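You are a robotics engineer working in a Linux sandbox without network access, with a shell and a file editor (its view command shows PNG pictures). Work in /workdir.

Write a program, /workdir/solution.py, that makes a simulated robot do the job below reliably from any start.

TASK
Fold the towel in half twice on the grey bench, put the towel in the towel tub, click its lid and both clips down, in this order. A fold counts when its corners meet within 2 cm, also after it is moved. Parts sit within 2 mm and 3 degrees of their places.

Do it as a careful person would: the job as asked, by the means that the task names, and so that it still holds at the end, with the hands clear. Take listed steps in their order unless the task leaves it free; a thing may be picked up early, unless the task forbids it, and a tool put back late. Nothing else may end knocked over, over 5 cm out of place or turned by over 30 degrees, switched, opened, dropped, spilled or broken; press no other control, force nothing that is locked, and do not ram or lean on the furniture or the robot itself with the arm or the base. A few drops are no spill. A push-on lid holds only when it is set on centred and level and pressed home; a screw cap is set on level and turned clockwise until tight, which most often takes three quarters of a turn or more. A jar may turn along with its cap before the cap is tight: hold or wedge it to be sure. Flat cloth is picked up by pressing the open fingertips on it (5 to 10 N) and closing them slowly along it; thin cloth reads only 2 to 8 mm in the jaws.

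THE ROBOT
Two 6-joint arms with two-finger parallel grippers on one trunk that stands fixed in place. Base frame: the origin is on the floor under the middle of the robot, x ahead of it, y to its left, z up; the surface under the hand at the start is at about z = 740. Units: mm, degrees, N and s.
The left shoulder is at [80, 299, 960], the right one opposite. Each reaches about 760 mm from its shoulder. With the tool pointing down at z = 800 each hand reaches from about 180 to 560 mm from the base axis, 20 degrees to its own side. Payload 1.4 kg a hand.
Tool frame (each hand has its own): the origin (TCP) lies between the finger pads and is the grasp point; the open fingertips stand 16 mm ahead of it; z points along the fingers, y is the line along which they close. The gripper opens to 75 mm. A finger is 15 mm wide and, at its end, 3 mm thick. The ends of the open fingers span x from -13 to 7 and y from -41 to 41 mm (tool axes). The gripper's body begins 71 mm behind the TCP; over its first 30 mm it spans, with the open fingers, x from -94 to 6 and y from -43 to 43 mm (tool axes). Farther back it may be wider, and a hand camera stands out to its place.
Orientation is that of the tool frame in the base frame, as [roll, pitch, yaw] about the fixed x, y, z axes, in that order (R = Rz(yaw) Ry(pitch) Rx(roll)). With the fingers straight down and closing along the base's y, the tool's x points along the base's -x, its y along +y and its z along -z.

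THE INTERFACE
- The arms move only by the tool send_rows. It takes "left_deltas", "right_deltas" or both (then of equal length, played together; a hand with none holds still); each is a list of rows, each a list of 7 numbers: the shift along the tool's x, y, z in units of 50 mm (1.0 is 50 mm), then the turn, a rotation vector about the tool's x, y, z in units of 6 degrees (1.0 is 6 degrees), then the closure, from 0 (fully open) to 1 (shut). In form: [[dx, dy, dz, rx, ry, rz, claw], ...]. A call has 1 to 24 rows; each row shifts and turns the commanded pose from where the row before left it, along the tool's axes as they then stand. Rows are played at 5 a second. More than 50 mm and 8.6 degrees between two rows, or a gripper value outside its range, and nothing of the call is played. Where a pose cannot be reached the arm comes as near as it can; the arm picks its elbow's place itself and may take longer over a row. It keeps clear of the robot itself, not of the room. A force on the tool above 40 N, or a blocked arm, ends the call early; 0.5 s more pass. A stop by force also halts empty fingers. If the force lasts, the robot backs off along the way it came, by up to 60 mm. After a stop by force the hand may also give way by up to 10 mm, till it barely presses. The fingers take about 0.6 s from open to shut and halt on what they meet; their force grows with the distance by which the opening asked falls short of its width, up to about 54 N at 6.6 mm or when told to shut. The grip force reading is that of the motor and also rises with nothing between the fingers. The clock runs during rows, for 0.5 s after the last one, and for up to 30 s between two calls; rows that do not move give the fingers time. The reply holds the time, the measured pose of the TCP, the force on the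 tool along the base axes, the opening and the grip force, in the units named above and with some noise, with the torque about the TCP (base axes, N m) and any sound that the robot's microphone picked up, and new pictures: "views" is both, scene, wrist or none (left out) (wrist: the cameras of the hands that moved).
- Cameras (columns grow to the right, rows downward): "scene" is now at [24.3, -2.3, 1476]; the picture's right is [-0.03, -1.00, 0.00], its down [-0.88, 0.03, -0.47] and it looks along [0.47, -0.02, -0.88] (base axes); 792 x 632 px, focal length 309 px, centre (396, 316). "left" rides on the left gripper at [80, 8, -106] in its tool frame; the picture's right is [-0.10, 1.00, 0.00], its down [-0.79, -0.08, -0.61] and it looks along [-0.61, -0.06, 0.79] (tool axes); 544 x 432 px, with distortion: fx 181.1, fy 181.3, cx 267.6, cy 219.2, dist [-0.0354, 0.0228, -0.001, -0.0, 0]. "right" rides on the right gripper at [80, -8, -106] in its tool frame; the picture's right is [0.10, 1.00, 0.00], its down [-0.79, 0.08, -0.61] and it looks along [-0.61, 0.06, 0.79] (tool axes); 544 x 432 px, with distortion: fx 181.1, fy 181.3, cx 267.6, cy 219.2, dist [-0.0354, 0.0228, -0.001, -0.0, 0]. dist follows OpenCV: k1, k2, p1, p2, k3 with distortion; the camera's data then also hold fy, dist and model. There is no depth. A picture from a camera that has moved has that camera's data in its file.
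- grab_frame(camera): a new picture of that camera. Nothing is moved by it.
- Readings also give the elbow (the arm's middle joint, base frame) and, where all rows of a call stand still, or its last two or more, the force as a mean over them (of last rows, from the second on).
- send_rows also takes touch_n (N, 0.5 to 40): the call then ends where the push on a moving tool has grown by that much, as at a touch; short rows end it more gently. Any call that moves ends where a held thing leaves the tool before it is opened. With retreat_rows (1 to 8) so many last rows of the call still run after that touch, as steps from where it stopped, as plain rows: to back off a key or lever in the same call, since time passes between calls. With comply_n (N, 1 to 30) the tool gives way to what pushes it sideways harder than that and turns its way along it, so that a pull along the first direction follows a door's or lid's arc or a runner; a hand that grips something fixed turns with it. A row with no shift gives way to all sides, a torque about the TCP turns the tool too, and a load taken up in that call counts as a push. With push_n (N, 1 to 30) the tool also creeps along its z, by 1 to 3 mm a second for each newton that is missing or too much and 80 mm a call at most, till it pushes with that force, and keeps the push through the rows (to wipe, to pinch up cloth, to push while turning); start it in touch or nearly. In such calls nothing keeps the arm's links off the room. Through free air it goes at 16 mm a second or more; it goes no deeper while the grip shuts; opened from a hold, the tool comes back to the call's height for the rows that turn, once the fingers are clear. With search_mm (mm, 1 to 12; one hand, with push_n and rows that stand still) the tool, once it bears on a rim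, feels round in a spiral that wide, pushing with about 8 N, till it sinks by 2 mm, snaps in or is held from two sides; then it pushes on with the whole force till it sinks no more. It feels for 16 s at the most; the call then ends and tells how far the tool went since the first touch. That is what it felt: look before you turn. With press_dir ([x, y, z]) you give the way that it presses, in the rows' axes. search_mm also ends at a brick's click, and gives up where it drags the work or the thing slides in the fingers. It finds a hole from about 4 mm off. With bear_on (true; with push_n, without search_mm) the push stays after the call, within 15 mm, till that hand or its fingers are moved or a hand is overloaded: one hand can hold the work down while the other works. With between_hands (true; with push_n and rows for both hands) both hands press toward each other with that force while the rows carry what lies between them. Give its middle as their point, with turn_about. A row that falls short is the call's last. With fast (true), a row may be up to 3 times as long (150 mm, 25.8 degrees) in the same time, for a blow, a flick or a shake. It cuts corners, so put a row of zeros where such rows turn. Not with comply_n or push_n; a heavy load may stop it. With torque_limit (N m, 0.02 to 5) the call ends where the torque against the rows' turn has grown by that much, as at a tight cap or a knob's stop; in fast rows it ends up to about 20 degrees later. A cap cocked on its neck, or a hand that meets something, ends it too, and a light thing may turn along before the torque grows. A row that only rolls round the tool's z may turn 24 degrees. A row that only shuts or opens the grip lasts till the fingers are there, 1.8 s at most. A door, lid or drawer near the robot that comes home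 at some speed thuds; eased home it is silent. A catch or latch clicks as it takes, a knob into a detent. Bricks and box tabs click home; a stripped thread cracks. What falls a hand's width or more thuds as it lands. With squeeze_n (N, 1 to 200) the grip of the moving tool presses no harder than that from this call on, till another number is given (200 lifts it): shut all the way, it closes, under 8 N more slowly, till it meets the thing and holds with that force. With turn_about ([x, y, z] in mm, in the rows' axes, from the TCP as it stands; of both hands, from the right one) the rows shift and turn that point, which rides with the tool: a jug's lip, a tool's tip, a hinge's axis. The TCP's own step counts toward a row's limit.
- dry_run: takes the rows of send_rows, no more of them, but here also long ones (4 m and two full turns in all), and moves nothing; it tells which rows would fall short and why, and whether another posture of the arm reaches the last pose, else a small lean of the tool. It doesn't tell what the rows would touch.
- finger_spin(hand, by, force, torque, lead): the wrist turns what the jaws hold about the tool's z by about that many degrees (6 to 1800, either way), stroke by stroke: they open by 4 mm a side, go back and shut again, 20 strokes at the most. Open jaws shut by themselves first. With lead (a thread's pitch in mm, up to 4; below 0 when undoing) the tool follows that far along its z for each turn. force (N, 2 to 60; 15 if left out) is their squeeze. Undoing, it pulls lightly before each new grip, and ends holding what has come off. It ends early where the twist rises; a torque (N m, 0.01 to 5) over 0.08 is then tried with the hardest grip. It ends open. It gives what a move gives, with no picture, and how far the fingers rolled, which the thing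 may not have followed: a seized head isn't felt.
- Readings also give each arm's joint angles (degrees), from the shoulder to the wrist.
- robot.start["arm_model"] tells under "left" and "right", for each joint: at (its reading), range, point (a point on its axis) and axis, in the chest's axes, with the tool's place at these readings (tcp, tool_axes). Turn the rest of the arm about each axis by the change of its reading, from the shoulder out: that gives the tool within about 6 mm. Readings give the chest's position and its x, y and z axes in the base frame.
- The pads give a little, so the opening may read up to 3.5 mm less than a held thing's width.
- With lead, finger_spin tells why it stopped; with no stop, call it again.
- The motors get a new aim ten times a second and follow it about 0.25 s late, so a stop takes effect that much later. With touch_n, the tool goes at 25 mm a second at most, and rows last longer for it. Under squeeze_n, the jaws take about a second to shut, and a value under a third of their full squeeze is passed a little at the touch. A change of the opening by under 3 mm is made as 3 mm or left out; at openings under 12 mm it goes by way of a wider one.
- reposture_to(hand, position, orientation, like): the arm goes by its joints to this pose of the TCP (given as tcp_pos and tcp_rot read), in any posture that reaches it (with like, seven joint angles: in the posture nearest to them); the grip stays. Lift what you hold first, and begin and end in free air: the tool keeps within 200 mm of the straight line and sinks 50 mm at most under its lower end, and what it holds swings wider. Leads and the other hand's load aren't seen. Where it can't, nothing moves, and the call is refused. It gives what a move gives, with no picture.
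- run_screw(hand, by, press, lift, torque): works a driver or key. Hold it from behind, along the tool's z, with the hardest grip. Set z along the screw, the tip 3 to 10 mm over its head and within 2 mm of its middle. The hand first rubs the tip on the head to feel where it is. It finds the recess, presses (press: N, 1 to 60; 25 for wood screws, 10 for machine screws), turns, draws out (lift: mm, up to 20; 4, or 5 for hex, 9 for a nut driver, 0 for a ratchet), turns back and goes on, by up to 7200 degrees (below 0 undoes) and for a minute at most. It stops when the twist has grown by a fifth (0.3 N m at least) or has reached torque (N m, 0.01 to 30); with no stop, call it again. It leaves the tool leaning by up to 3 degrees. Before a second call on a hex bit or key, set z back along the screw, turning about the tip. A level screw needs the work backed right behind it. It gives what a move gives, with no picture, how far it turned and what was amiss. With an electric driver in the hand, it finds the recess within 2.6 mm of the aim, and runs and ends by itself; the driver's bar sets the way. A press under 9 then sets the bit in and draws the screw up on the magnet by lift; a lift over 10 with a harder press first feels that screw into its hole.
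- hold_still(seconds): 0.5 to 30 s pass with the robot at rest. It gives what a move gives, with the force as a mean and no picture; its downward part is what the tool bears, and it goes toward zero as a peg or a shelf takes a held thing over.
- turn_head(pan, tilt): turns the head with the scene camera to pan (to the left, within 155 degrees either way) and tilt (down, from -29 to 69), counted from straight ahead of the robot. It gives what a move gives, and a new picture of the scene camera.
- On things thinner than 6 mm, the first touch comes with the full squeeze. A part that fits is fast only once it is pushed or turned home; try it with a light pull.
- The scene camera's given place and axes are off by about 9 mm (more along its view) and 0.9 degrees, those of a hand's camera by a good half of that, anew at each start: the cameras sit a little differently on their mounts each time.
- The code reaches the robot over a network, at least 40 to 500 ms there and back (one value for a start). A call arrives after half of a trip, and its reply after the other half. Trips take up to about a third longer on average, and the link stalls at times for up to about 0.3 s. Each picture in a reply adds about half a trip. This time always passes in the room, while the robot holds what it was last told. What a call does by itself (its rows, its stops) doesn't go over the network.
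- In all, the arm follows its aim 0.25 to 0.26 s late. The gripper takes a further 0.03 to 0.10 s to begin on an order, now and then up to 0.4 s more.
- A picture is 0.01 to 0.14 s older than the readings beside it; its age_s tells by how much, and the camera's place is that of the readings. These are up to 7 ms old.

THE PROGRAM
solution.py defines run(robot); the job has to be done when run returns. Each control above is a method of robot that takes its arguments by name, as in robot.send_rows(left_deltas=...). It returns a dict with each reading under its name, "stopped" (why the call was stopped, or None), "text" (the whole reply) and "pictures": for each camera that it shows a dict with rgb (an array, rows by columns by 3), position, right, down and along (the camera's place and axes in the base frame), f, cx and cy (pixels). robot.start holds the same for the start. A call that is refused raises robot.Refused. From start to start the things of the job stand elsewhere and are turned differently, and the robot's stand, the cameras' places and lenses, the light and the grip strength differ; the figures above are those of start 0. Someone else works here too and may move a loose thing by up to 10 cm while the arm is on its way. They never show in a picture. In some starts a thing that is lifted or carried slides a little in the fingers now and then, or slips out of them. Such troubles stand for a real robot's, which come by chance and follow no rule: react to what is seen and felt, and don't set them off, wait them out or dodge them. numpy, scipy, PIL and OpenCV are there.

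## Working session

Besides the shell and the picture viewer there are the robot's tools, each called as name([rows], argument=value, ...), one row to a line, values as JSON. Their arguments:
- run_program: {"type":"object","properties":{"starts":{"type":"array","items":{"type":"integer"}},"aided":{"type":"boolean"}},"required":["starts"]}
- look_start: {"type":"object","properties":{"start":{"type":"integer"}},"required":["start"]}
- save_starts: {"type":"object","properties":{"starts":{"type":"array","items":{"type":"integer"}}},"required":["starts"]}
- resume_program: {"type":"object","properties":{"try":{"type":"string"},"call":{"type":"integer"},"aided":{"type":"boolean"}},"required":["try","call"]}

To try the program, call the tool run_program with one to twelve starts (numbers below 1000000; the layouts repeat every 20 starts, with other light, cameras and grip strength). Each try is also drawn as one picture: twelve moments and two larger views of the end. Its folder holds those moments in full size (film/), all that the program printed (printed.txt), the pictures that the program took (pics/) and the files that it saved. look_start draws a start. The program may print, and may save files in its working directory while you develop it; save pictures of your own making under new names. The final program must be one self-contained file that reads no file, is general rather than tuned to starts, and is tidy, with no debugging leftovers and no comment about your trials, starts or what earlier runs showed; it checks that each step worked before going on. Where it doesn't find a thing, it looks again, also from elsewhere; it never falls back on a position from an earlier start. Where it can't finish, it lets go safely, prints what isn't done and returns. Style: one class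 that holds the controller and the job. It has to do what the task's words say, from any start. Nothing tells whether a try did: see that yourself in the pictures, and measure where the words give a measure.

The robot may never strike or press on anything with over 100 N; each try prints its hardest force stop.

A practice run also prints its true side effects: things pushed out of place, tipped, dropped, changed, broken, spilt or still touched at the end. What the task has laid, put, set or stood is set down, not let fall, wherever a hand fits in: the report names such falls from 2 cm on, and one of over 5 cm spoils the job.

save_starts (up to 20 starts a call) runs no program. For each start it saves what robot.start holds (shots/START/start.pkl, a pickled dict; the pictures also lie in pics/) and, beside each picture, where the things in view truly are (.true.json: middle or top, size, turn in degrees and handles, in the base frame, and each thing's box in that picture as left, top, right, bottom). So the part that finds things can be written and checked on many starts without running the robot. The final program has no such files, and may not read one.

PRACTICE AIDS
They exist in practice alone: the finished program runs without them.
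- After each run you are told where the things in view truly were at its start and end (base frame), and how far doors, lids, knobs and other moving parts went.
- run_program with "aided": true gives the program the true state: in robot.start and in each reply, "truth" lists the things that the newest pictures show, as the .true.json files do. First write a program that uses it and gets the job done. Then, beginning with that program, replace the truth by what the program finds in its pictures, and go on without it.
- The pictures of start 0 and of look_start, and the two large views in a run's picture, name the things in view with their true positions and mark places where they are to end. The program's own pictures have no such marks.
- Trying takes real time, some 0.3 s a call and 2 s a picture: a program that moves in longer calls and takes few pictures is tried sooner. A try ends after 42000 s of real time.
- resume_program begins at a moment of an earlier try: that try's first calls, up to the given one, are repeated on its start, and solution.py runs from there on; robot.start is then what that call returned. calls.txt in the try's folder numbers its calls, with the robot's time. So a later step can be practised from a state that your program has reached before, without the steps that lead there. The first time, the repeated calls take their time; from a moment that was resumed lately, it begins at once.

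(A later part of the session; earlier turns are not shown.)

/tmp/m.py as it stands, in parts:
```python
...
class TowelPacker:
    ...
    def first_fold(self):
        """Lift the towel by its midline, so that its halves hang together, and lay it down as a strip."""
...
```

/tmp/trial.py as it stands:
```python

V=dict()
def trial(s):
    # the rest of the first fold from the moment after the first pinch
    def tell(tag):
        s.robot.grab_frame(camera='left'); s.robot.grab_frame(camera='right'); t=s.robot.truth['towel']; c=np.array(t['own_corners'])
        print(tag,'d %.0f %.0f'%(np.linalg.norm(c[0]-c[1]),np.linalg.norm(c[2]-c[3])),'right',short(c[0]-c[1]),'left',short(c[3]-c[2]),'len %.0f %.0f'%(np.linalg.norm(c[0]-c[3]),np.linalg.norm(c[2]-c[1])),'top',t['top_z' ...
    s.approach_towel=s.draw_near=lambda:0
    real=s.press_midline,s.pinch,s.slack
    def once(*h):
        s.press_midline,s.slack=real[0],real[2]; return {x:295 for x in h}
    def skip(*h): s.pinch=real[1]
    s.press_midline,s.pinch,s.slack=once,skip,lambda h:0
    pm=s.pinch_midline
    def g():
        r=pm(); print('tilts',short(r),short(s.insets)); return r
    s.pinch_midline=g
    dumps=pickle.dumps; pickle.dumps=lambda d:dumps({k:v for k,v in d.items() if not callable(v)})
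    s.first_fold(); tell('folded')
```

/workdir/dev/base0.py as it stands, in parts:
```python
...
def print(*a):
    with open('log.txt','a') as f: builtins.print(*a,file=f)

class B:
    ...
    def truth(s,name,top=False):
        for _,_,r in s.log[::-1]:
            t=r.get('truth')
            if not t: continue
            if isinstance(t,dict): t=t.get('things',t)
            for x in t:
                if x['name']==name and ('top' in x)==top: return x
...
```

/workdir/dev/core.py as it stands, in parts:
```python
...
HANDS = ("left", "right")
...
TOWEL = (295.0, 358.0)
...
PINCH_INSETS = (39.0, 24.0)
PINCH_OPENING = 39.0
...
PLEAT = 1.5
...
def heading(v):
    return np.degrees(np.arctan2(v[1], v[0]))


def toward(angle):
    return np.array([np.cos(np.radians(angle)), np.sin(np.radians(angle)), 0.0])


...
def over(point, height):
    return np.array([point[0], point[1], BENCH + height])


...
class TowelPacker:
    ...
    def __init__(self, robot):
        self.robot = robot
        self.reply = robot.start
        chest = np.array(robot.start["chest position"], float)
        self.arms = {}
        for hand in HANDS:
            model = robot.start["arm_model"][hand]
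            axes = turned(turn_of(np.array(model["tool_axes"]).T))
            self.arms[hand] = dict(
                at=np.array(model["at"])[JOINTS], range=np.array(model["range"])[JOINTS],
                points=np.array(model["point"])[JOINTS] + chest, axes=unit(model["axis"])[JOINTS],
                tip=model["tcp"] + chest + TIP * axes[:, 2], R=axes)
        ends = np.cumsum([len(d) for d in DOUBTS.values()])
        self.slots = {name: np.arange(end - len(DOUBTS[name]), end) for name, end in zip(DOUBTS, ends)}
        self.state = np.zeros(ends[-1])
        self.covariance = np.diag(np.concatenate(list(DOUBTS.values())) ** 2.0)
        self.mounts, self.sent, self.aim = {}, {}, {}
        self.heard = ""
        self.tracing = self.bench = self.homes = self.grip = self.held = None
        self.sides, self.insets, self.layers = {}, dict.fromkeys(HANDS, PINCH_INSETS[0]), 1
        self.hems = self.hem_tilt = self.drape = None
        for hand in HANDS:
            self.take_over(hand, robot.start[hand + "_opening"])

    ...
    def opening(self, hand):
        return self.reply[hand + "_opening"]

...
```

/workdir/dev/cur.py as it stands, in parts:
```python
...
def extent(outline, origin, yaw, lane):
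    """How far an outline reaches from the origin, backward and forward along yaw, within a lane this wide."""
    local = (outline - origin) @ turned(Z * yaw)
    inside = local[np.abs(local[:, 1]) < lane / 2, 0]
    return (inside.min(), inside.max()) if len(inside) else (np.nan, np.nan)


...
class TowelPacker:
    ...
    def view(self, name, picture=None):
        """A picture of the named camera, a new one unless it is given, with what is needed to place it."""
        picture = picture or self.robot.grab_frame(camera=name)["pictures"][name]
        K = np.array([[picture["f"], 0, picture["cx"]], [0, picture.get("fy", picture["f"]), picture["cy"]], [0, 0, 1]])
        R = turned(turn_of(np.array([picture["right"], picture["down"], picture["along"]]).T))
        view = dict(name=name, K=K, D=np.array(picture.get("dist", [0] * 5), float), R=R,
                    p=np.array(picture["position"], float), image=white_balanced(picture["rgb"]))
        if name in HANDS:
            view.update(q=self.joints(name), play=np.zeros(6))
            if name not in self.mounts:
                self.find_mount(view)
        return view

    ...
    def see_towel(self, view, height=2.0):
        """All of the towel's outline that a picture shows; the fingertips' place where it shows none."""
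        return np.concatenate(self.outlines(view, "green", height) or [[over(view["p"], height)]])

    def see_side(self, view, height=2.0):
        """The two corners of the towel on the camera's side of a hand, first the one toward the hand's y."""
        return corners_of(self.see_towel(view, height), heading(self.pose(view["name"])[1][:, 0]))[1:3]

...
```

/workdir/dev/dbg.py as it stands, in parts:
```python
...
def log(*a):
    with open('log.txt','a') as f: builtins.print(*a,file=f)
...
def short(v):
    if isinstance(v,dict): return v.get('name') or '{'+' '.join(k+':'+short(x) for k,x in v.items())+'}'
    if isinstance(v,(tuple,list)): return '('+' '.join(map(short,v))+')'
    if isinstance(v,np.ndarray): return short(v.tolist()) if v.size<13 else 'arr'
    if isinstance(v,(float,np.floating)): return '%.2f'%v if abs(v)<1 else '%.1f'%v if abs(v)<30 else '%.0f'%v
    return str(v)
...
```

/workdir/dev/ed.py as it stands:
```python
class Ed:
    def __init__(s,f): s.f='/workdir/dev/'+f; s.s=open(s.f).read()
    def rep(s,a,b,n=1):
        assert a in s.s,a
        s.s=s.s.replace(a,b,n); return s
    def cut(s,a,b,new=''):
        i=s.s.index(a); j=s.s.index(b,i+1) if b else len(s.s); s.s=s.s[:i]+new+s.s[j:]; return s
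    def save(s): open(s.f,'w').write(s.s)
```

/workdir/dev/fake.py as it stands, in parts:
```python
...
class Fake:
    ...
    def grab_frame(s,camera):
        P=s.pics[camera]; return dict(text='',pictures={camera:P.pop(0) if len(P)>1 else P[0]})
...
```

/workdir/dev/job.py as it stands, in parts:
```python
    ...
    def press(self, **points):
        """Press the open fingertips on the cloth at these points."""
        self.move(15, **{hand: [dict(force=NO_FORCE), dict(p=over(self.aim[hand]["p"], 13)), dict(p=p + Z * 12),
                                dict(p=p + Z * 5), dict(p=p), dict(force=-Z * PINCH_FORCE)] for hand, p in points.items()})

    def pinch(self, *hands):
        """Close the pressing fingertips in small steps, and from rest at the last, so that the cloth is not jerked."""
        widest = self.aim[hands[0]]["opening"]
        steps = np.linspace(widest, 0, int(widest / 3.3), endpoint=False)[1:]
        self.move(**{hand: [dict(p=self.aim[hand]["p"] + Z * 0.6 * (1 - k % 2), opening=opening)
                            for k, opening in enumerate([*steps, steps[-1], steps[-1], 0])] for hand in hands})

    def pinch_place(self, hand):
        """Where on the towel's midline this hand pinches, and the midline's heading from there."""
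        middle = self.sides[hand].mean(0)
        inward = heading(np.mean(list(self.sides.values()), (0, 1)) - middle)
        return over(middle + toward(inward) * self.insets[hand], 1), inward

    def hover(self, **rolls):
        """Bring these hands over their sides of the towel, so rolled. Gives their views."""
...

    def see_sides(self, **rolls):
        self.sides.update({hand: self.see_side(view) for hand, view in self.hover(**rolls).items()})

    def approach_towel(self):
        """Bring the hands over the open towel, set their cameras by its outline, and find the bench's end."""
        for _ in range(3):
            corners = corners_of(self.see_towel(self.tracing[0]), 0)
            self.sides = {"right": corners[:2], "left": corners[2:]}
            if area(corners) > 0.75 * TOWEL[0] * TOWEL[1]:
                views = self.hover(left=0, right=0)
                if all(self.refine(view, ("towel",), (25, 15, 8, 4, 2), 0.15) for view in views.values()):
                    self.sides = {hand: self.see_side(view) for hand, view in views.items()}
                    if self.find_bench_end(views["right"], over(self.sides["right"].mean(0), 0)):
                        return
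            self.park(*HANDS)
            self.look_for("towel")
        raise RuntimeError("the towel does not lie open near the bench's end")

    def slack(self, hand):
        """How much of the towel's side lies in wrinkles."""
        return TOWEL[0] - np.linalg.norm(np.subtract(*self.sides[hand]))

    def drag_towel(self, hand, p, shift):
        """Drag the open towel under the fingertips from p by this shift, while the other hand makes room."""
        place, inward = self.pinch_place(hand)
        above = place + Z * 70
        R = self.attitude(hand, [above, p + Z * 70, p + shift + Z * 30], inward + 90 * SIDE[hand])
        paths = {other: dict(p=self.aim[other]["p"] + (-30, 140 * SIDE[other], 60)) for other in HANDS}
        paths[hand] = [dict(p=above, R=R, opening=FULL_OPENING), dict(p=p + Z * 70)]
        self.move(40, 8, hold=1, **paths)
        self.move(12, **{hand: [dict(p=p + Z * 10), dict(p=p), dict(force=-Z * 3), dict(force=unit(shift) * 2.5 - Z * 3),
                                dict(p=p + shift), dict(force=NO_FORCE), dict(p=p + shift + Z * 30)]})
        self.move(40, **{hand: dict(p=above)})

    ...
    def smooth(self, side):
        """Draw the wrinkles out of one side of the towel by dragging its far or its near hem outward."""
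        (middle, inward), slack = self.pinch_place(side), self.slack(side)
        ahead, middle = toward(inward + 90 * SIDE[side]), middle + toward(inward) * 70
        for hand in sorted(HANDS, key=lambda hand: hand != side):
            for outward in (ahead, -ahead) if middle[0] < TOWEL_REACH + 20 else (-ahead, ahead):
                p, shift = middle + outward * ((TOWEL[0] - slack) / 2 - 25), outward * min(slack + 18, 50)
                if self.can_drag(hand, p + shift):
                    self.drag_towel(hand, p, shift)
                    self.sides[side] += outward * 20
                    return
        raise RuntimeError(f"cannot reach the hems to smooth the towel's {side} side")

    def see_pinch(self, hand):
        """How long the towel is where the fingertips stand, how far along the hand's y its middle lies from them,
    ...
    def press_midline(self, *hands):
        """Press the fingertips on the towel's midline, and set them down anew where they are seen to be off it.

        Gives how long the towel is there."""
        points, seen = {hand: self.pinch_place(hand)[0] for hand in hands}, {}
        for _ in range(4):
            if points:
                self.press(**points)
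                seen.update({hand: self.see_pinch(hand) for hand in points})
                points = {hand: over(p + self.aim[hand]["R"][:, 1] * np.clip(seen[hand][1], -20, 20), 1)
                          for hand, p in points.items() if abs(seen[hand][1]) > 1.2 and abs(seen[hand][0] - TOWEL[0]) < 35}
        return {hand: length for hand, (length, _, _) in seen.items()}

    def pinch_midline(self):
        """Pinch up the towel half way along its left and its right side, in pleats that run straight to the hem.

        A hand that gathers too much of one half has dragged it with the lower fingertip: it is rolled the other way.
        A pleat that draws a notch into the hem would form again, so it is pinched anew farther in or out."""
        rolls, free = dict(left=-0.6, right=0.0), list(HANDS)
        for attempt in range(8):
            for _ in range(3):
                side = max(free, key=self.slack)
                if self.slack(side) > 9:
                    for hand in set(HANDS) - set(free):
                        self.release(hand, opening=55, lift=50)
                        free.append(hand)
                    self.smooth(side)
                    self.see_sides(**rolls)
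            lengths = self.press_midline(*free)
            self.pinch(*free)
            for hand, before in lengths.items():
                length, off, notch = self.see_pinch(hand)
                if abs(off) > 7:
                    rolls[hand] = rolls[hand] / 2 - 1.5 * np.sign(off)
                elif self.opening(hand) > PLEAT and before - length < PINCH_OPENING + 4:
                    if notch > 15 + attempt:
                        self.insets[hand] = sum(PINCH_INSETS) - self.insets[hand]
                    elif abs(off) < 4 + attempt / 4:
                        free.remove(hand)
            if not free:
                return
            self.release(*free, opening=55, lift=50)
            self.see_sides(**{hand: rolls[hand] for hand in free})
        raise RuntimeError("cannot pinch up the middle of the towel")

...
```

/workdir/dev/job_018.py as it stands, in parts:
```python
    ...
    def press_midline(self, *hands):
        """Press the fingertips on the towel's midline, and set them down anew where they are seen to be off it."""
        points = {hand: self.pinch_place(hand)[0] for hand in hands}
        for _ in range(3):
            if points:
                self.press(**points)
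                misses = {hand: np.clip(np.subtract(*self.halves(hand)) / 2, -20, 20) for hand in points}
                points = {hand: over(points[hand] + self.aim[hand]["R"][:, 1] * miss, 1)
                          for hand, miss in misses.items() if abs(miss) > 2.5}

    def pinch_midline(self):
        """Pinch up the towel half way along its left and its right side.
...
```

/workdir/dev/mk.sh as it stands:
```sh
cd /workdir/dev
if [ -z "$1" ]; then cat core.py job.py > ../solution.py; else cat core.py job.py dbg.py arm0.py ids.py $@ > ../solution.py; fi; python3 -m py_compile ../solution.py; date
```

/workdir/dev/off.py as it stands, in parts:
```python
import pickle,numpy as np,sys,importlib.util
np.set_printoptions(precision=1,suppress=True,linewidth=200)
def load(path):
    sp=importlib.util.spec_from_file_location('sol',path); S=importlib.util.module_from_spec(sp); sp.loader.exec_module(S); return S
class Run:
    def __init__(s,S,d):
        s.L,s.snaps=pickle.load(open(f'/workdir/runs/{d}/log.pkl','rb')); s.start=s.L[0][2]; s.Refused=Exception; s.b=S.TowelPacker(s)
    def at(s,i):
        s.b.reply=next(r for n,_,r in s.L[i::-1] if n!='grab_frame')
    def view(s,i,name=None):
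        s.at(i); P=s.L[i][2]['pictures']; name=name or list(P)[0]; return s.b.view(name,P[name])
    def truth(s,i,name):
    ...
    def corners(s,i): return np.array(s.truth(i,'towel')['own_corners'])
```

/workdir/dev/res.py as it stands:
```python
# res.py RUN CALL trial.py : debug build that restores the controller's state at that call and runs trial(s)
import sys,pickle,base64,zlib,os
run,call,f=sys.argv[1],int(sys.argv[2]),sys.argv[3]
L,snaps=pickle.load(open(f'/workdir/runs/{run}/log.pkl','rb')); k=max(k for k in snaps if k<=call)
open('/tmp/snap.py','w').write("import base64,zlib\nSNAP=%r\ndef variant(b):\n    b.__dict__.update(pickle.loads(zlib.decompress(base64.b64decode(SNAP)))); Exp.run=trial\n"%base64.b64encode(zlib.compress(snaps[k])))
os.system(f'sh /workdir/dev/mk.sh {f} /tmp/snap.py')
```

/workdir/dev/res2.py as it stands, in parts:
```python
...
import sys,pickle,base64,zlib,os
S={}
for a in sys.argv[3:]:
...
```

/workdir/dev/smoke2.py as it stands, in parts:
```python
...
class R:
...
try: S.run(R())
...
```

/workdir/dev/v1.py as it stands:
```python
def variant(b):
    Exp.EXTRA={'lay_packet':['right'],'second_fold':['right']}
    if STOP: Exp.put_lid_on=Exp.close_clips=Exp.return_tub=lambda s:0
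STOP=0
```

View /workdir/pics/z.png

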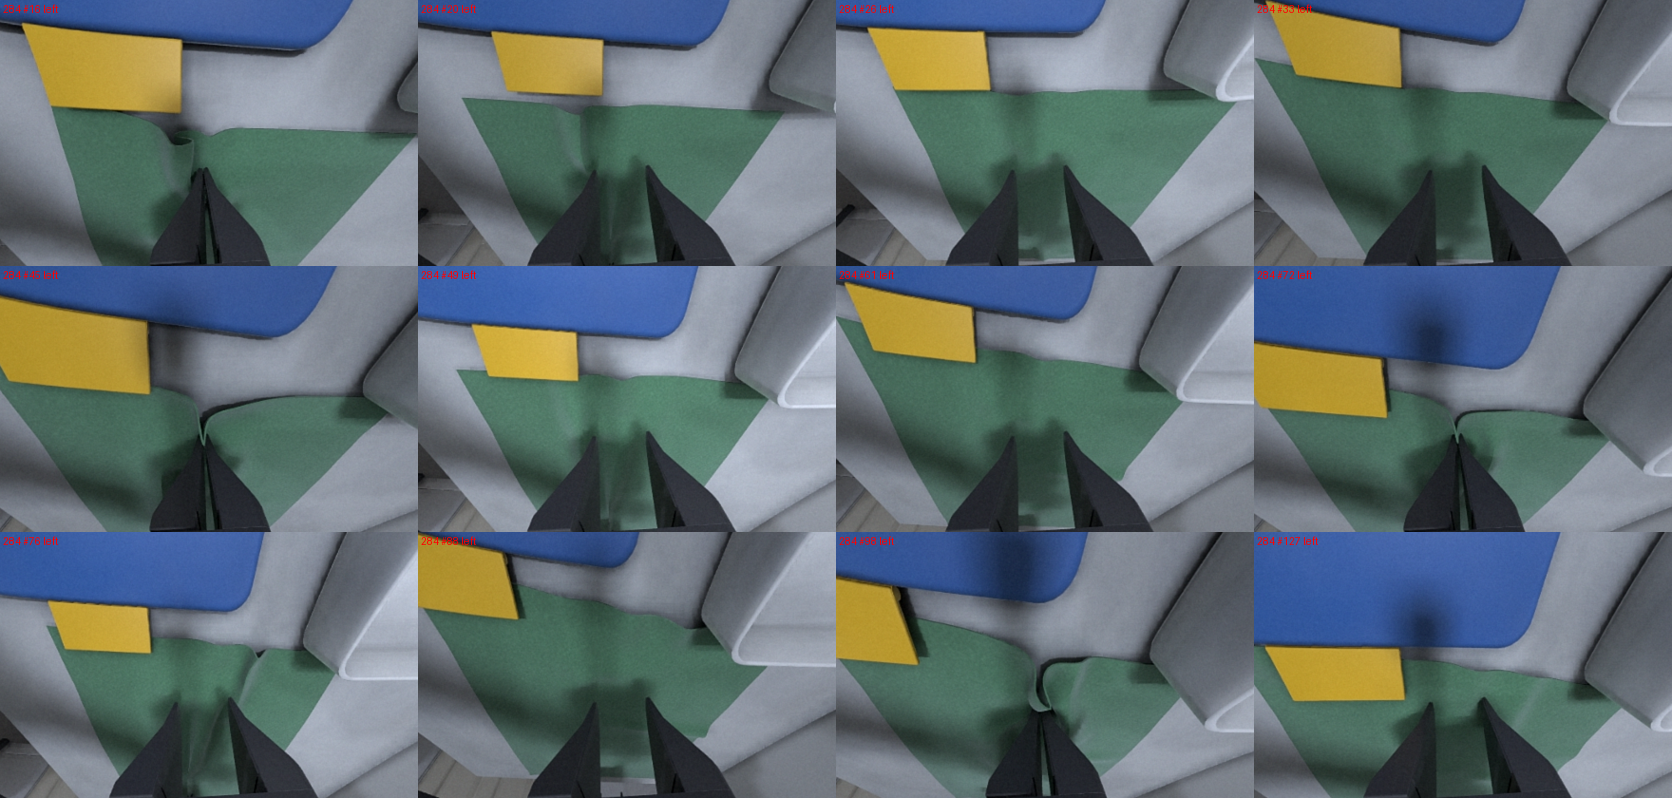

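```bash
cd /workdir/dev; cat core.py job.py > cur.py; cat > p8.py <<'E'
# all attempts of starts that needed more than one: roll, length before, result
import sys,re,glob,pickle,numpy as np
from off import *
S=load('/workdir/dev/cur.py')
for d in sorted(glob.glob('/workdir/runs/0[4-9]?_start*')):
    b=int(d.split('/')[-1][:3])
    if b<int(sys.argv[1]) or not glob.glob(d+'/log.pkl'): continue
    txt=open(d+'/log.txt').read()
    if ' park ' not in txt[:40]: continue
    ms=list(re.finditer(r'#(\d+) t\d+ r\d+ pinch (.*)',txt))
    if len(ms)<2: continue
    L,snaps=pickle.load(open(d+'/log.pkl','rb')); out={'left':[],'right':[]}; prev=0
    for m in ms:
        aim=pickle.loads(snaps[int(m[1])])['aim']; sm=txt[prev:m.start()].count('drag_towel')//3; prev=m.end()
        for h in out:
            if ' %s('%h[0] not in ' '+m[2].split('|')[0]: continue
            pat=r'see_pinch \(%s \((\S+) (\S+) ([^)]+)\) ([^)]+)\)'%h
            r=list(map(float,re.search(pat,txt[m.end():]).groups())); b4=float(re.findall(pat,txt[:m.start()])[-1][0]); A=aim[h]['R']; yaw=S.heading(-A[:,0])
            out[h].append('%s r%+.1f %3.0f>%3.0f %+5.1f n%-2.0f%s'%('s'*sm,np.degrees(np.arcsin(A[:,2]@S.toward(yaw+90))),b4,*r[:3],'E' if r[3]<1.5 else ''))
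    for h in out: print(d[-12:-9]+'/'+d[-3:],h[0],' |'.join(out[h]))
E
python3 p8.py 42
```

```text
048/203 l s r+0.0 293>261  +0.5 n24
048/203 r s r+0.0 294>286 -12.0 n-3E | r+1.5 287>261  +2.8 n2 
048/209 l s r+0.0 299>290 -13.0 n5 E | r+1.2 295>261  +2.9 n12
048/209 r s r-0.0 295>263  +0.4 n11
052/222 l s r-0.6 299>263  -2.9 n12 |sss r-0.6 286>256  -1.5 n12
052/222 r s r-0.0 296>277  -7.9 n16E |sss r+1.5 295>263  +1.2 n24 | r+1.5 293>260  +1.3 n24 | r+1.5 290>262  +1.3 n15
052/230 l s r-0.6 296>264  -1.7 n28 |ss r-0.6 290>254  +2.2 n28 |ss r-0.6 289>260  -0.7 n8 
052/230 r s r-0.0 294>259  -0.4 n7  |ss r-0.0 294>258  -1.5 n6  |ss r-0.0 293>257  -0.5 n9 
052/234 l s r-0.6 298>264  -2.1 n32 | r-0.6 291>259  -0.2 n7 
052/234 r s r+0.0 294>258  -1.2 n6 
053/244 l s r-0.6 298>262  -0.8 n23 |ss r-0.6 293>262  -1.6 n10
053/244 r s r+0.0 295>258  -0.1 n8  |ss r+0.0 294>256  -0.1 n9 
053/250 l s r-0.6 297>260  -1.7 n6  |s r-0.6 292>262  -2.1 n8  |sss r-0.6 287>256  -2.7 n7 
053/250 r s r+0.0 293>258  +1.6 n25 | r+0.0 285>261  -2.3 n21 | r+0.0 286>261  -2.6 n22 | r+0.0 282>260  -2.2 n22 |s r+0.0 294>261  -2.7 n27 | r+0.0 285>261  -2.7 n22 | r+0.0 285>261  -2.8 n22 |sss r+0.0 292>262  -3.0 n-3
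053/253 l s r-0.6 296>289 +16.0 n-1E | r-1.8 296>263  -4.3 n36 |ss r-1.8 295>265  -4.6 n9  |sss r-1.8 295>264  -2.4 n26 |sss r-1.8 294>264  -1.4 n41 |sss r-1.8 295>261  +1.3 n44 |sss r-1.8 297>270  -4.3 n-14
053/253 r s r-0.0 294>260  +0.5 n12 |ss r-0.0 290>260  -0.7 n8  |sss r-0.0 288>259  -0.4 n8  |sss r-0.0 291>260  -0.9 n8  |sss r-0.0 290>256  -0.5 n11 |sss r-0.0 290>262  -1.2 n9 
054/260 l s r-0.6 298>264  -1.1 n10 |sss r-0.6 296>263  -1.5 n1  |sss r-0.6 295>263  -2.8 n-7 |sss r-0.6 289>261  -3.3 n-2 |s r-0.6 300>269  -2.3 n-16 |ss r-0.6 303>270  -1.3 n-19 |ss r-0.6 300>272  -2.1 n-17 |ss r-0.6 301>262  +0.1 n3  |ss r-0.6 301>261  +0.2 n5  |sss r-0.6 300>264  -0.6 n-13
054/260 r s r+0.0 294>261  -0.8 n6  |sss r+0.0 294>260  +0.1 n8  |sss r+0.0 293>259  -0.9 n9  |sss r+0.0 294>258  -0.3 n8  |s r+0.0 292>260  -1.0 n7  |ss r+0.0 292>260  -0.5 n6  |ss r+0.0 292>263  -0.8 n5  |ss r+0.0 291>260  -0.9 n5  |ss r+0.0 293>262  -0.6 n6  |sss r+0.0 293>258  -1.0 n7 
054/262 l s r-0.6 298>263  -1.4 n22 |sss r-0.6 292>263  +1.0 n42 |sss r-0.6 290>265  +0.0 n-8 |sss r-0.6 152>132 -62.0 n17 |sss r-0.6 170>271  -1.5 n-0 |sss r-0.6 171>273  -3.5 n-22 |sss r-0.6 288>263  -0.2 n67 |sss r-0.6 172>256  +9.4 n-14
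054/262 r s r-0.0 295>261  +0.5 n8  |sss r+0.0 294>262  +0.9 n6  |sss r-0.0 295>257  +0.2 n11 |sss r-0.0 294>254  -1.3 n16 |sss r-0.0 292>259  +1.2 n9  |sss r-0.0 292>255  -0.4 n16 |sss r-0.0 291>261  -0.5 n8  |sss r-0.0 293>253  -1.0 n16
054/263 l s r+0.0 292>257  -0.6 n10 |sss r-0.6 287>256  -0.1 n7  |sss r-0.6 285>255  -1.6 n7  |sss r-0.6 280>253  -1.5 n3  |sss r-0.6 285>249  +1.2 n-5 |s r-0.6 292>261  -2.5 n-21 |sss r-0.6 307>243  +4.0 n-20
054/263 r s r-0.0 295>261  +0.3 n7  |sss r+0.0 293>257  +1.2 n5  |sss r+0.0 293>258  +0.5 n7  |sss r+0.0 289>259  -0.4 n6  |sss r+0.0 292>252  -1.7 n4  |s r+0.0 295>251  -1.8 n13 |sss r+0.0 266>253 +11.1 n6 
054/264 l s r-0.6 297>264  -1.6 n27 |ss r-0.6 292>262  -0.8 n21 |ss r-0.6 292>267  +2.4 n26 | r-0.6 289>262  -2.4 n21 |ss r-0.6 292>258  -1.2 n5  |ss r-0.6 293>261  -2.0 n12 |ss r-0.6 287>255  -0.4 n13 |ss r-0.6 290>260  -2.2 n13 |s r-0.6 291>264  -1.3 n-1 |s r-0.6 292>259  -1.9 n10
054/264 r s r+0.0 294>261  +0.3 n7  |ss r-0.0 294>258  -0.6 n8  |ss r-0.0 295>258  -0.1 n9  | r-0.0 289>260  -0.7 n6  |ss r-0.0 294>260  +0.3 n7  |ss r-0.0 294>257  +0.7 n12 |ss r-0.0 291>260  +0.5 n6  |ss r-0.0 294>258  +0.3 n8  |s r-0.0 288>258  -1.0 n12 |s r-0.0 289>257  -0.8 n12
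054/269 l s r+0.0 298>291 -18.5 n3 E | r-0.6 294>292 -12.2 n1 E | r-0.6 294>291 -17.3 n-1E | r-0.6 292>293 -17.9 n-4E | r-0.6 291>292 -15.8 n-4E | r-0.6 290>291 -18.4 n-5E | r-0.6 291>291 -17.7 n-4E | r-0.6 293>291 -17.8 n-6E | r-0.6 291>292 -17.1 n-3E | r-0.6 294>292 -16.6 n-6E
054/269 r s r-0.0 294>262  +1.4 n12 | r-0.0 289>261  +1.6 n10 | r-0.0 288>261  +1.0 n10 | r-0.0 291>261  +0.9 n12 | r-0.0 290>261  +0.8 n10 | r-0.0 293>258  +0.7 n11 | r-0.0 293>261  +0.8 n8  | r-0.0 293>259  -3.8 n25 | r-0.0 291>262  +0.8 n10 | r-0.0 290>262  +0.8 n8 
054/270 l s r-0.6 295>262  -1.9 n9  |s r-0.6 291>259  -1.9 n8  |s r-0.6 291>257  +0.2 n8  |sss r-0.6 290>259  -0.8 n8  |sss r-0.6 289>260  -2.5 n7  |sss r-0.6 293>258  +1.4 n3  |ss r-0.6 296>264  +0.3 n-14 |s r-0.6 296>265  +0.7 n-1 |sss r-0.6 292>262  +0.7 n-7 |s r-0.6 301>236 -12.9 n-15
054/270 r s r+0.0 294>260  -1.3 n6  |s r+0.0 292>260  -1.0 n4  |s r+0.0 290>258  -1.6 n5  |sss r+0.0 293>258  -1.4 n6  |sss r+0.0 292>259  -1.1 n7  |sss r+0.0 291>258  -0.8 n5  |ss r+0.0 292>257  -0.3 n10 |s r+0.0 291>258  +0.7 n9  |sss r+0.0 290>258  -1.5 n6  |s r+0.0 292>256  -0.8 n9 
054/273 l s r-0.6 298>263  -2.3 n22 |s r-0.6 292>260  -2.3 n8  |s r-0.6 293>263  -2.5 n9  |s r-0.6 293>261  -2.3 n8  |ss r-0.6 292>260  -2.6 n11 |ss r-0.6 290>255  -1.0 n13 |sss r-0.6 291>262  -3.4 n9  |sss r-0.6 292>260  -2.6 n9  |ss r-0.6 292>259  -2.8 n10 |sss r-0.6 289>262  -2.9 n6 
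054/273 r s r+0.0 294>262  +0.5 n4  |s r+0.0 292>259  -0.2 n6  |s r-0.0 293>263  -0.1 n6  |s r-0.0 290>258  +0.0 n6  |ss r-0.0 292>259  +0.2 n10 |ss r-0.0 290>259  -0.1 n8  |sss r-0.0 294>258  +0.8 n9  |sss r-0.0 292>257  -0.8 n10 |ss r-0.0 298>259  +0.4 n-0 |sss r-0.0 304>271  -0.8 n-21
054/274 l s r-0.6 297>263  -0.2 n13 | r-0.6 291>261  -1.6 n10 |ss r-0.6 291>258  -2.0 n11 |sss r-0.6 292>258  -0.2 n11 |sss r-0.6 292>259  -0.9 n9  |sss r-0.6 292>258  -0.9 n10 |sss r-0.6 292>260  -0.3 n10 |s r-0.6 293>260  -1.2 n28 |ss r-0.6 293>259  +0.2 n30 |sss r-0.6 291>267  +7.3 n-11
054/274 r s r+0.0 294>259  -1.6 n6  | r+0.0 290>261  -0.1 n4  |ss r+0.0 293>258  -1.0 n6  |sss r+0.0 292>259  -0.6 n8  |sss r+0.0 292>259  -0.4 n10 |sss r+0.0 293>259  +0.2 n12 |sss r+0.0 293>259  -1.3 n8  |s r+0.0 293>257  -0.1 n12 |ss r+0.0 292>258  -0.1 n8  |sss r+0.0 293>257  +2.1 n8 
074/284 l s r-0.6 298>250 +17.1 n11 |ss r-1.8 291>260  -3.9 n22 |ss r-1.8 291>260  -5.3 n-3 |ss r-1.9 287>242  -9.3 n-8 |sss r+0.6 287>259  -6.4 n8  |sss r+0.6 287>258  -3.4 n13E |sss r+0.6 292>251 +17.5 n-21 |sss r-1.2 287>263  -1.2 n-38
074/284 r s r+0.0 293>259  -1.2 n4  |ss r+0.0 293>260  +0.0 n8  |ss r+0.0 294>259  +0.9 n8  |ss r+0.0 293>258  -1.6 n12 |sss r+0.0 294>259  +0.1 n9  |sss r+0.0 291>262  -1.0 n2  |sss r+0.0 295>259  -0.9 n4  |sss r+0.0 291>261  -0.0 n6 
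074/289 l s r-0.0 298>278  -2.8 n24E | r-0.6 293>286 -14.4 n6 E |s r+1.2 292>263  +1.2 n31 | r+1.2 291>260  +3.0 n7 
074/289 r s r-0.0 295>262  +0.8 n9  |s r-0.0 294>261  +0.0 n4 
074/290 l s r-0.6 296>264  -0.6 n28 | r-0.6 292>262  -1.8 n9 
074/290 r s r+0.0 294>259  -1.8 n6 
074/298 l s r+0.0 299>260  -1.5 n27 | r-0.6 293>262  +1.5 n11
074/298 r s r-0.0 294>260  -1.5 n7 
```

```bash
cd /workdir/dev; cat > p9.py <<'E'
# hover views: corner distance, lane length, truth
import sys,re,glob,pickle,numpy as np
from off import *
S=load('/workdir/dev/cur.py')
for d in sys.argv[1:]:
    R=Run(S,d.replace('/','_start')); L=R.L; B=R.b; txt=open('/workdir/runs/%s/log.txt'%d.replace('/','_start')).read(); out={'left':[],'right':[]}
    ks=[int(k) for k in re.findall(r'#(\d+) t\d+ r\d+ hover',txt)]
    for n,k in enumerate(ks):
        i=k+1
        while L[i][0]=='grab_frame':
            h=L[i][1]['camera']; B.__dict__.update(pickle.loads(R.snaps[k if n else min(j for j in R.snaps if j>k)])); v=R.view(i); c=B.see_side(v); o=B.see_towel(v); al=S.heading(c[0]-c[1])
            p=c.mean(0)-S.toward(al+90)*39; b,f=S.extent(o,p,al,12); t=R.corners(i); t=np.linalg.norm(t[0]-t[1] if h=='right' else t[2]-t[3])
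            out[h].append('%.0f/%.0f/%.0f'%(np.linalg.norm(c[0]-c[1]),f-b,t)); i+=1
    for h in out: print(d,h[0],' '.join(out[h]))
E
python3 p9.py 074/282 074/283 074/284 074/289 074/290 074/293 074/295 074/298 053/253 053/250 053/244 052/230 052/222
```

```text
074/282 l 294/293/295 294/299/295
074/282 r 277/273/280 293/294/296
074/283 l 288/288/295 287/295/295
074/283 r 283/279/281 298/296/296
074/284 l 290/290/295 290/296/296 275/278/280 285/289/291 290/293/294 280/282/285 284/288/288 290/293/293 263/271/266 276/284/280 288/295/289 241/254/240 285/291/291 277/287/281 288/290/284 275/279/279 274/283/277 280/287/270 278/287/281 265/270/266 286/290/276 285/288/286 287/293/275 256/249/235 274/282/278 275/281/264 281/289/284
074/284 r 279/275/280 294/294/295 294/294/291 293/293/293 294/295/292 293/294/292 292/295/290 293/295/292 292/292/291 292/293/291 294/294/293 291/292/291 289/292/291 291/293/291 292/293/292 292/293/293 294/295/294 293/294/292 293/293/293 292/293/292
074/289 l 289/290/295 290/296/294 289/292/294 271/275/275 286/292/289 287/289/291
074/289 r 278/275/280 295/294/296 293/292/294
074/290 l 290/292/295 291/297/297 290/294/294
074/290 r 279/275/281 295/296/295
074/293 l 292/293/295 293/298/297
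074/293 r 280/276/280 293/293/294
074/295 l 289/290/295 290/297/295
074/295 r 282/278/281 298/294/296
074/298 l 292/292/295 291/298/296 289/292/293
074/298 r 280/277/281 298/296/296
053/253 l 286/288/295 287/293/296 291/292/298 267/276/272 280/286/290 287/293/291 282/287/288 279/287/290 286/293/291 281/288/291 275/279/283 278/285/288 284/291/290 285/292/291 279/283/284 278/284/288 284/289/295 287/291/288 278/284/285 281/287/291 283/291/290 283/289/293
053/253 r 278/274/280 296/295/296 294/294/294 292/292/294 292/293/291 290/291/291 291/292/292 293/294/291 290/292/291 290/291/291 291/294/291 292/293/292 289/292/291 291/293/291 290/292/291 291/293/290
053/250 l 291/292/295 291/298/295 289/296/290 286/293/289 287/294/288 288/295/290
053/250 r 280/276/281 298/295/295 291/287/288 293/289/290 290/285/285 284/280/280 292/295/293 287/286/289 290/286/289 279/280/278 267/296/294 273/304/289 286/295/294
053/244 l 289/291/295 289/296/295 283/287/288 283/291/290 287/294/291
053/244 r 278/275/280 296/295/296 295/295/294 294/294/294
052/230 l 291/292/295 292/297/296 283/287/287 284/293/290 288/296/290 281/285/286 284/293/289 286/294/289
052/230 r 279/276/281 297/296/295 295/295/293 293/294/294 293/293/292 293/294/292
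052/222 l 288/289/295 289/295/296 285/291/292 284/289/292 282/288/291
052/222 r 276/273/280 292/292/296 283/280/285 288/290/292 290/292/293 292/293/293 296/293/297 294/292/294
```

```bash
cd /workdir/dev; python3 - <<'E'
from ed import Ed
e=Ed('job.py')
e.cut('    def see_sides(self','    def approach_towel','''    def keep_side(self, view):
        """Keep the corners on a hand's side of the towel, and how much of its length lies in wrinkles there."""
        corners = self.sides[view["name"]] = self.see_side(view)
        along = heading(corners[0] - corners[1])
        back, forth = extent(self.see_towel(view), corners.mean(0) - toward(along + 90) * PINCH_INSETS[0], along, 12)
        self.slack[view["name"]] = TOWEL[0] - np.fmax(forth - back, np.linalg.norm(corners[0] - corners[1]))

    def see_sides(self, **rolls):
        for view in self.hover(**rolls).values():
            self.keep_side(view)

''')
e.rep('''                    self.sides = {hand: self.see_side(view) for hand, view in views.items()}
''','''                    for view in views.values():
                        self.keep_side(view)
''')
e.cut('    def slack(self','    def drag_towel')
e.cut('        """Draw the wrinkles out','        ahead, middle =','''        """Draw the wrinkles out of one side of the towel by dragging its far or its near hem outward.

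        The towel trails toward that side, so the left one is steered clear of the lid and the tub."""
        (middle, inward), slack = self.pinch_place(side), self.slack[side]
''')
e.rep('self.drag_towel(hand, p, shift)','self.drag_towel(hand, p, shift + toward(inward) * 8 * (side == "left"))')
e.rep('''        """Press the fingertips on the towel's midline, and set them down anew where they are seen to be off it.

        Gives how long the towel is there."""''','''        """Press the fingertips on the towel's midline, and set them down anew where they are seen to be off it."""''')
e.cut('        points, seen = {hand: self.pinch_place','    def pinch_midline','''        points = {hand: self.pinch_place(hand)[0] for hand in hands}
        for _ in range(4):
            if points:
                self.press(**points)
                seen = {hand: self.see_pinch(hand) for hand in points}
                points = {hand: over(points[hand] + self.aim[hand]["R"][:, 1] * np.clip(off, -20, 20), 1)
                          for hand, (length, off, _) in seen.items() if abs(off) > 1.2 and abs(length - TOWEL[0]) < 35}

''')
e.rep('''                side = max(free, key=self.slack)
                if self.slack(side) > 9:''','''                side = max(free, key=self.slack.get)
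                if self.slack[side] > 9:''')
e.cut('            lengths = self.press_midline','            if not free:','''            self.press_midline(*free)
            self.pinch(*free)
            for hand in list(free):
                length, off, notch = self.see_pinch(hand)
                rolls[hand] -= np.clip(np.nan_to_num(off) / 7, -1.1, 1.1) * 0.8 ** attempt
                if self.opening(hand) > PLEAT and length > TOWEL[0] - PINCH_OPENING - 4 and abs(off) < 4 + attempt / 4:
                    if notch < 15 + attempt:
                        free.remove(hand)
                    else:
                        self.insets[hand] = sum(PINCH_INSETS) - self.insets[hand]
''')
e.save()
e=Ed('core.py')
e.rep('self.sides, self.insets, self.layers = {}, dict.fromkeys(HANDS, PINCH_INSETS[0]), 1','self.sides, self.slack, self.insets, self.layers = {}, {}, dict.fromkeys(HANDS, PINCH_INSETS[0]), 1')
e.save()
E
sed -n '/def pinch_midline/,/def first_fold/p' job.py
```

```text
    def pinch_midline(self):
        """Pinch up the towel half way along its left and its right side, in pleats that run straight to the hem.

        A hand that gathers too much of one half has dragged it with the lower fingertip: it is rolled the other way.
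        A pleat that draws a notch into the hem would form again, so it is pinched anew farther in or out."""
        rolls, free = dict(left=-0.6, right=0.0), list(HANDS)
        for attempt in range(8):
            for _ in range(3):
                side = max(free, key=self.slack.get)
                if self.slack[side] > 9:
                    for hand in set(HANDS) - set(free):
                        self.release(hand, opening=55, lift=50)
                        free.append(hand)
                    self.smooth(side)
                    self.see_sides(**rolls)
            self.press_midline(*free)
            self.pinch(*free)
            for hand in list(free):
                length, off, notch = self.see_pinch(hand)
                rolls[hand] -= np.clip(np.nan_to_num(off) / 7, -1.1, 1.1) * 0.8 ** attempt
                if self.opening(hand) > PLEAT and length > TOWEL[0] - PINCH_OPENING - 4 and abs(off) < 4 + attempt / 4:
                    if notch < 15 + attempt:
                        free.remove(hand)
                    else:
                        self.insets[hand] = sum(PINCH_INSETS) - self.insets[hand]
            if not free:
                return
            self.release(*free, opening=55, lift=50)
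            self.see_sides(**{hand: rolls[hand] for hand in free})
        raise RuntimeError("cannot pinch up the middle of the towel")

    def first_fold(self):
```

```bash
cd /workdir/dev; cat > t_w2.py <<'E'
def trial(s):
    # the rest of the first fold from the moment after the first pinch
    def tell(tag):
        s.robot.grab_frame(camera='left'); s.robot.grab_frame(camera='right'); t=s.robot.truth['towel']; c=np.array(t['own_corners'])
        print(tag,'d %.0f %.0f'%(np.linalg.norm(c[0]-c[1]),np.linalg.norm(c[2]-c[3])),'right',short(c[0]-c[1]),'left',short(c[3]-c[2]),'len %.0f %.0f'%(np.linalg.norm(c[0]-c[3]),np.linalg.norm(c[2]-c[1])),'top',t['top_z'])
    s.approach_towel=s.draw_near=lambda:0; s.slack={'left':0,'right':0}
    real=s.press_midline,s.pinch
    def once(*h): s.press_midline=real[0]
    def skip(*h): s.pinch=real[1]
    s.press_midline,s.pinch=once,skip
    dumps=pickle.dumps; pickle.dumps=lambda d:dumps({k:v for k,v in d.items() if not callable(v)})
    s.first_fold(); tell('folded')
    print(*re.findall(r'see_pinch (\(\w+ \(.*\) \d\.\d\))|(drag_towel).* d ',open('log.txt').read()))
E
grep -m1 " pinch " ../runs/074_start289/log.txt | cut -c1-30; python3 res2.py t_w2.py 'dict()' 074/284:15 053/253:15 053/242:17
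```

```text
#18 t50 r84 pinch  l(421 102 0
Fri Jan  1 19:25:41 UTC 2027
074/284:15 15
053/253:15 15
053/242:17 17
```

resume_program(try="074_start284", call=15, aided=true)

```text
start 284: the program ran to its end; ended at 126 s after 46 calls; force stops 0; side effects: none; picture: runs/075_start284/film.png
truly, at the start (base frame, mm): towel middle [389.0, -155.0, 742.0], its own corners [[247.0, -332.0, 743.0], [527.0, -331.0, 741.0], [538.0, 20.0, 741.0], [243.0, 21.0, 741.0]], 95% lying open; grey bench top [469.0, 300.0, 740.0], turned -90.0 degrees; towel tub top [599.0, 161.0, 744.0], turned 96.0 degrees; towel tub middle [599.0, 161.0, 769.0], turned 96.0 degrees; blue tub lid middle [336.0, 170.0, 758.0], turned -86.0 degrees; crumpled t-shirt middle [372.0, 495.0, 770.0], its own corners (two of the hem, then the upper outer ends) [[295.0, 515.0, 742.0], [361.0, 466.0, 744.0], [360.0, 409.0, 741.0], [317.0, 584.0, 741.0]], the middle of its top edge [471.0, 470.0, 749.0], 18% lying open; right tub clip middle [345.0, 38.0, 754.0], turned to 99.9 degrees (shut 0.0, open 100.0); left tub clip middle [328.0, 303.0, 754.0], turned to 99.9 degrees (shut 0.0, open 100.0); folded orange t-shirt middle [372.0, 785.0, 771.0], turned -89.0 degrees; folded orange t-shirt middle [381.0, 778.0, 750.0], turned -91.0 degrees
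truly, at the end (base frame, mm): towel middle [393.0, -185.0, 742.0], its own corners [[327.0, -365.0, 744.0], [333.0, -366.0, 739.0], [326.0, -8.0, 741.0], [322.0, -8.0, 742.0]], 51% lying open; grey bench top [469.0, 300.0, 740.0], turned -90.0 degrees; towel tub top [599.0, 161.0, 744.0], turned 96.0 degrees; towel tub middle [599.0, 161.0, 769.0], turned 96.0 degrees; blue tub lid middle [336.0, 170.0, 758.0], turned -86.0 degrees; crumpled t-shirt middle [372.0, 495.0, 770.0], its own corners (two of the hem, then the upper outer ends) [[295.0, 515.0, 742.0], [361.0, 466.0, 744.0], [360.0, 409.0, 741.0], [317.0, 584.0, 741.0]], the middle of its top edge [471.0, 470.0, 749.0], 18% lying open; folded orange t-shirt middle [372.0, 785.0, 771.0], turned -89.0 degrees; left tub clip middle [328.0, 303.0, 754.0], turned to 99.9 degrees (shut 0.0, open 100.0); folded orange t-shirt middle [381.0, 778.0, 750.0], turned -91.0 degrees; right tub clip middle [345.0, 38.0, 754.0], turned to 99.9 degrees (shut 0.0, open 100.0)
truly, parts that move: right tub clip turns from 0 (shut) to 100 (open) degrees: 99.9 at the start, 99.9 to 99.9 on the way, 99.9 at the end; left tub clip turns from 0 (shut) to 100 (open) degrees: 99.9 at the start, 99.9 to 99.9 on the way, 99.9 at the end
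folded d 8 4 right (-6.0 1.0 5.0) left (-4.0 0.00 1.0) len 357 358 top 755.0
('(left (250 17.0 10.9) 1.6)', '') ('(right (259 -1.2 3.6) 1.8)', '') ('', 'drag_towel') ('(left (259 -3.9 31) 1.8)', '') ('(right (261 -0.41 6.7) 1.8)', '') ('', 'drag_towel') ('(left (257 -3.7 4.8) 2.0)', '') ('(right (258 0.26 9.9) 1.8)', '')
```

resume_program(try="053_start253", call=15, aided=true)

```text
start 253: the program ran to its end; ended at 90 s after 29 calls; force stops 0; side effects: none; picture: runs/076_start253/film.png
truly, at the start (base frame, mm): towel middle [405.0, -31.0, 742.0], its own corners [[252.0, -199.0, 743.0], [532.0, -215.0, 741.0], [564.0, 135.0, 741.0], [270.0, 153.0, 741.0]], 94% lying open; grey bench top [519.0, 400.0, 740.0], turned -90.0 degrees; towel tub top [643.0, 328.0, 744.0], turned -7.0 degrees; towel tub middle [643.0, 328.0, 769.0], turned -7.0 degrees; blue tub lid middle [387.0, 296.0, 758.0], turned -92.0 degrees; right tub clip middle [382.0, 163.0, 754.0], turned to 99.9 degrees (shut 0.0, open 100.0); crumpled t-shirt middle [422.0, 595.0, 770.0], its own corners (two of the hem, then the upper outer ends) [[345.0, 615.0, 742.0], [411.0, 566.0, 744.0], [410.0, 509.0, 741.0], [367.0, 684.0, 741.0]], the middle of its top edge [521.0, 570.0, 749.0], 18% lying open; left tub clip middle [392.0, 428.0, 754.0], turned to 99.9 degrees (shut 0.0, open 100.0)
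truly, at the end (base frame, mm): towel middle [398.0, -92.0, 742.0], its own corners [[331.0, -271.0, 742.0], [339.0, -272.0, 737.0], [330.0, 85.0, 741.0], [323.0, 86.0, 742.0]], 49% lying open; grey bench top [519.0, 400.0, 740.0], turned -90.0 degrees; towel tub top [643.0, 328.0, 744.0], turned -7.0 degrees; towel tub middle [643.0, 328.0, 769.0], turned -7.0 degrees; blue tub lid middle [387.0, 296.0, 758.0], turned -92.0 degrees; crumpled t-shirt middle [422.0, 595.0, 770.0], its own corners (two of the hem, then the upper outer ends) [[345.0, 615.0, 742.0], [411.0, 566.0, 744.0], [410.0, 509.0, 741.0], [367.0, 684.0, 741.0]], the middle of its top edge [521.0, 570.0, 749.0], 18% lying open; left tub clip middle [392.0, 428.0, 754.0], turned to 99.9 degrees (shut 0.0, open 100.0); right tub clip middle [382.0, 163.0, 754.0], turned to 99.9 degrees (shut 0.0, open 100.0); folded orange t-shirt middle [422.0, 885.0, 771.0], turned -89.0 degrees; folded orange t-shirt middle [431.0, 878.0, 750.0], turned -91.0 degrees
truly, parts that move: right tub clip turns from 0 (shut) to 100 (open) degrees: 99.9 at the start, 99.9 to 99.9 on the way, 99.9 at the end; left tub clip turns from 0 (shut) to 100 (open) degrees: 99.9 at the start, 99.9 to 99.9 on the way, 99.9 at the end
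folded d 9 7 right (-8.0 1.0 5.0) left (-7.0 1.0 1.0) len 357 357 top 755.0
('(right (260 0.48 11.0) 1.9)', '') ('(left (262 -5.5 36) 2.2)', '') ('(left (266 -3.4 11.7) 1.9)', '')
```

```bash
cd /workdir/dev; cp job.py job_077.py; cp core.py core_077.py; timeout 500 python3 mock.py 0 3 9 18 2>&1 | cut -c1-160; sh mk.sh v1.py; python3 smoke2.py
```

```text
0 t239 home [-12.   0.] 0 ['lay_packet: T*[380. -65.] tilt 15/14', 'set_lid: lid [  0.  -0. -51.] 0']
3 t255 home [-10.   0.] 0 ['lay_packet: T*[ 399. -138.] tilt 15/14', 'set_lid: lid [ -0.   0. -51.] 0']
9 t259 home [-11.  -0.] 0 ['lay_packet: T*[394. -60.] tilt 15/14', 'set_lid: lid [ -0.   0. -51.] 0']
18 t260 home [-11.  -0.] 0 ['lay_packet: T*[400. -60.] tilt 15/14', 'set_lid: lid [ -0.   0. -51.] 0']
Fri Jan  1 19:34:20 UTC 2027
smoke ok up to call 13
```

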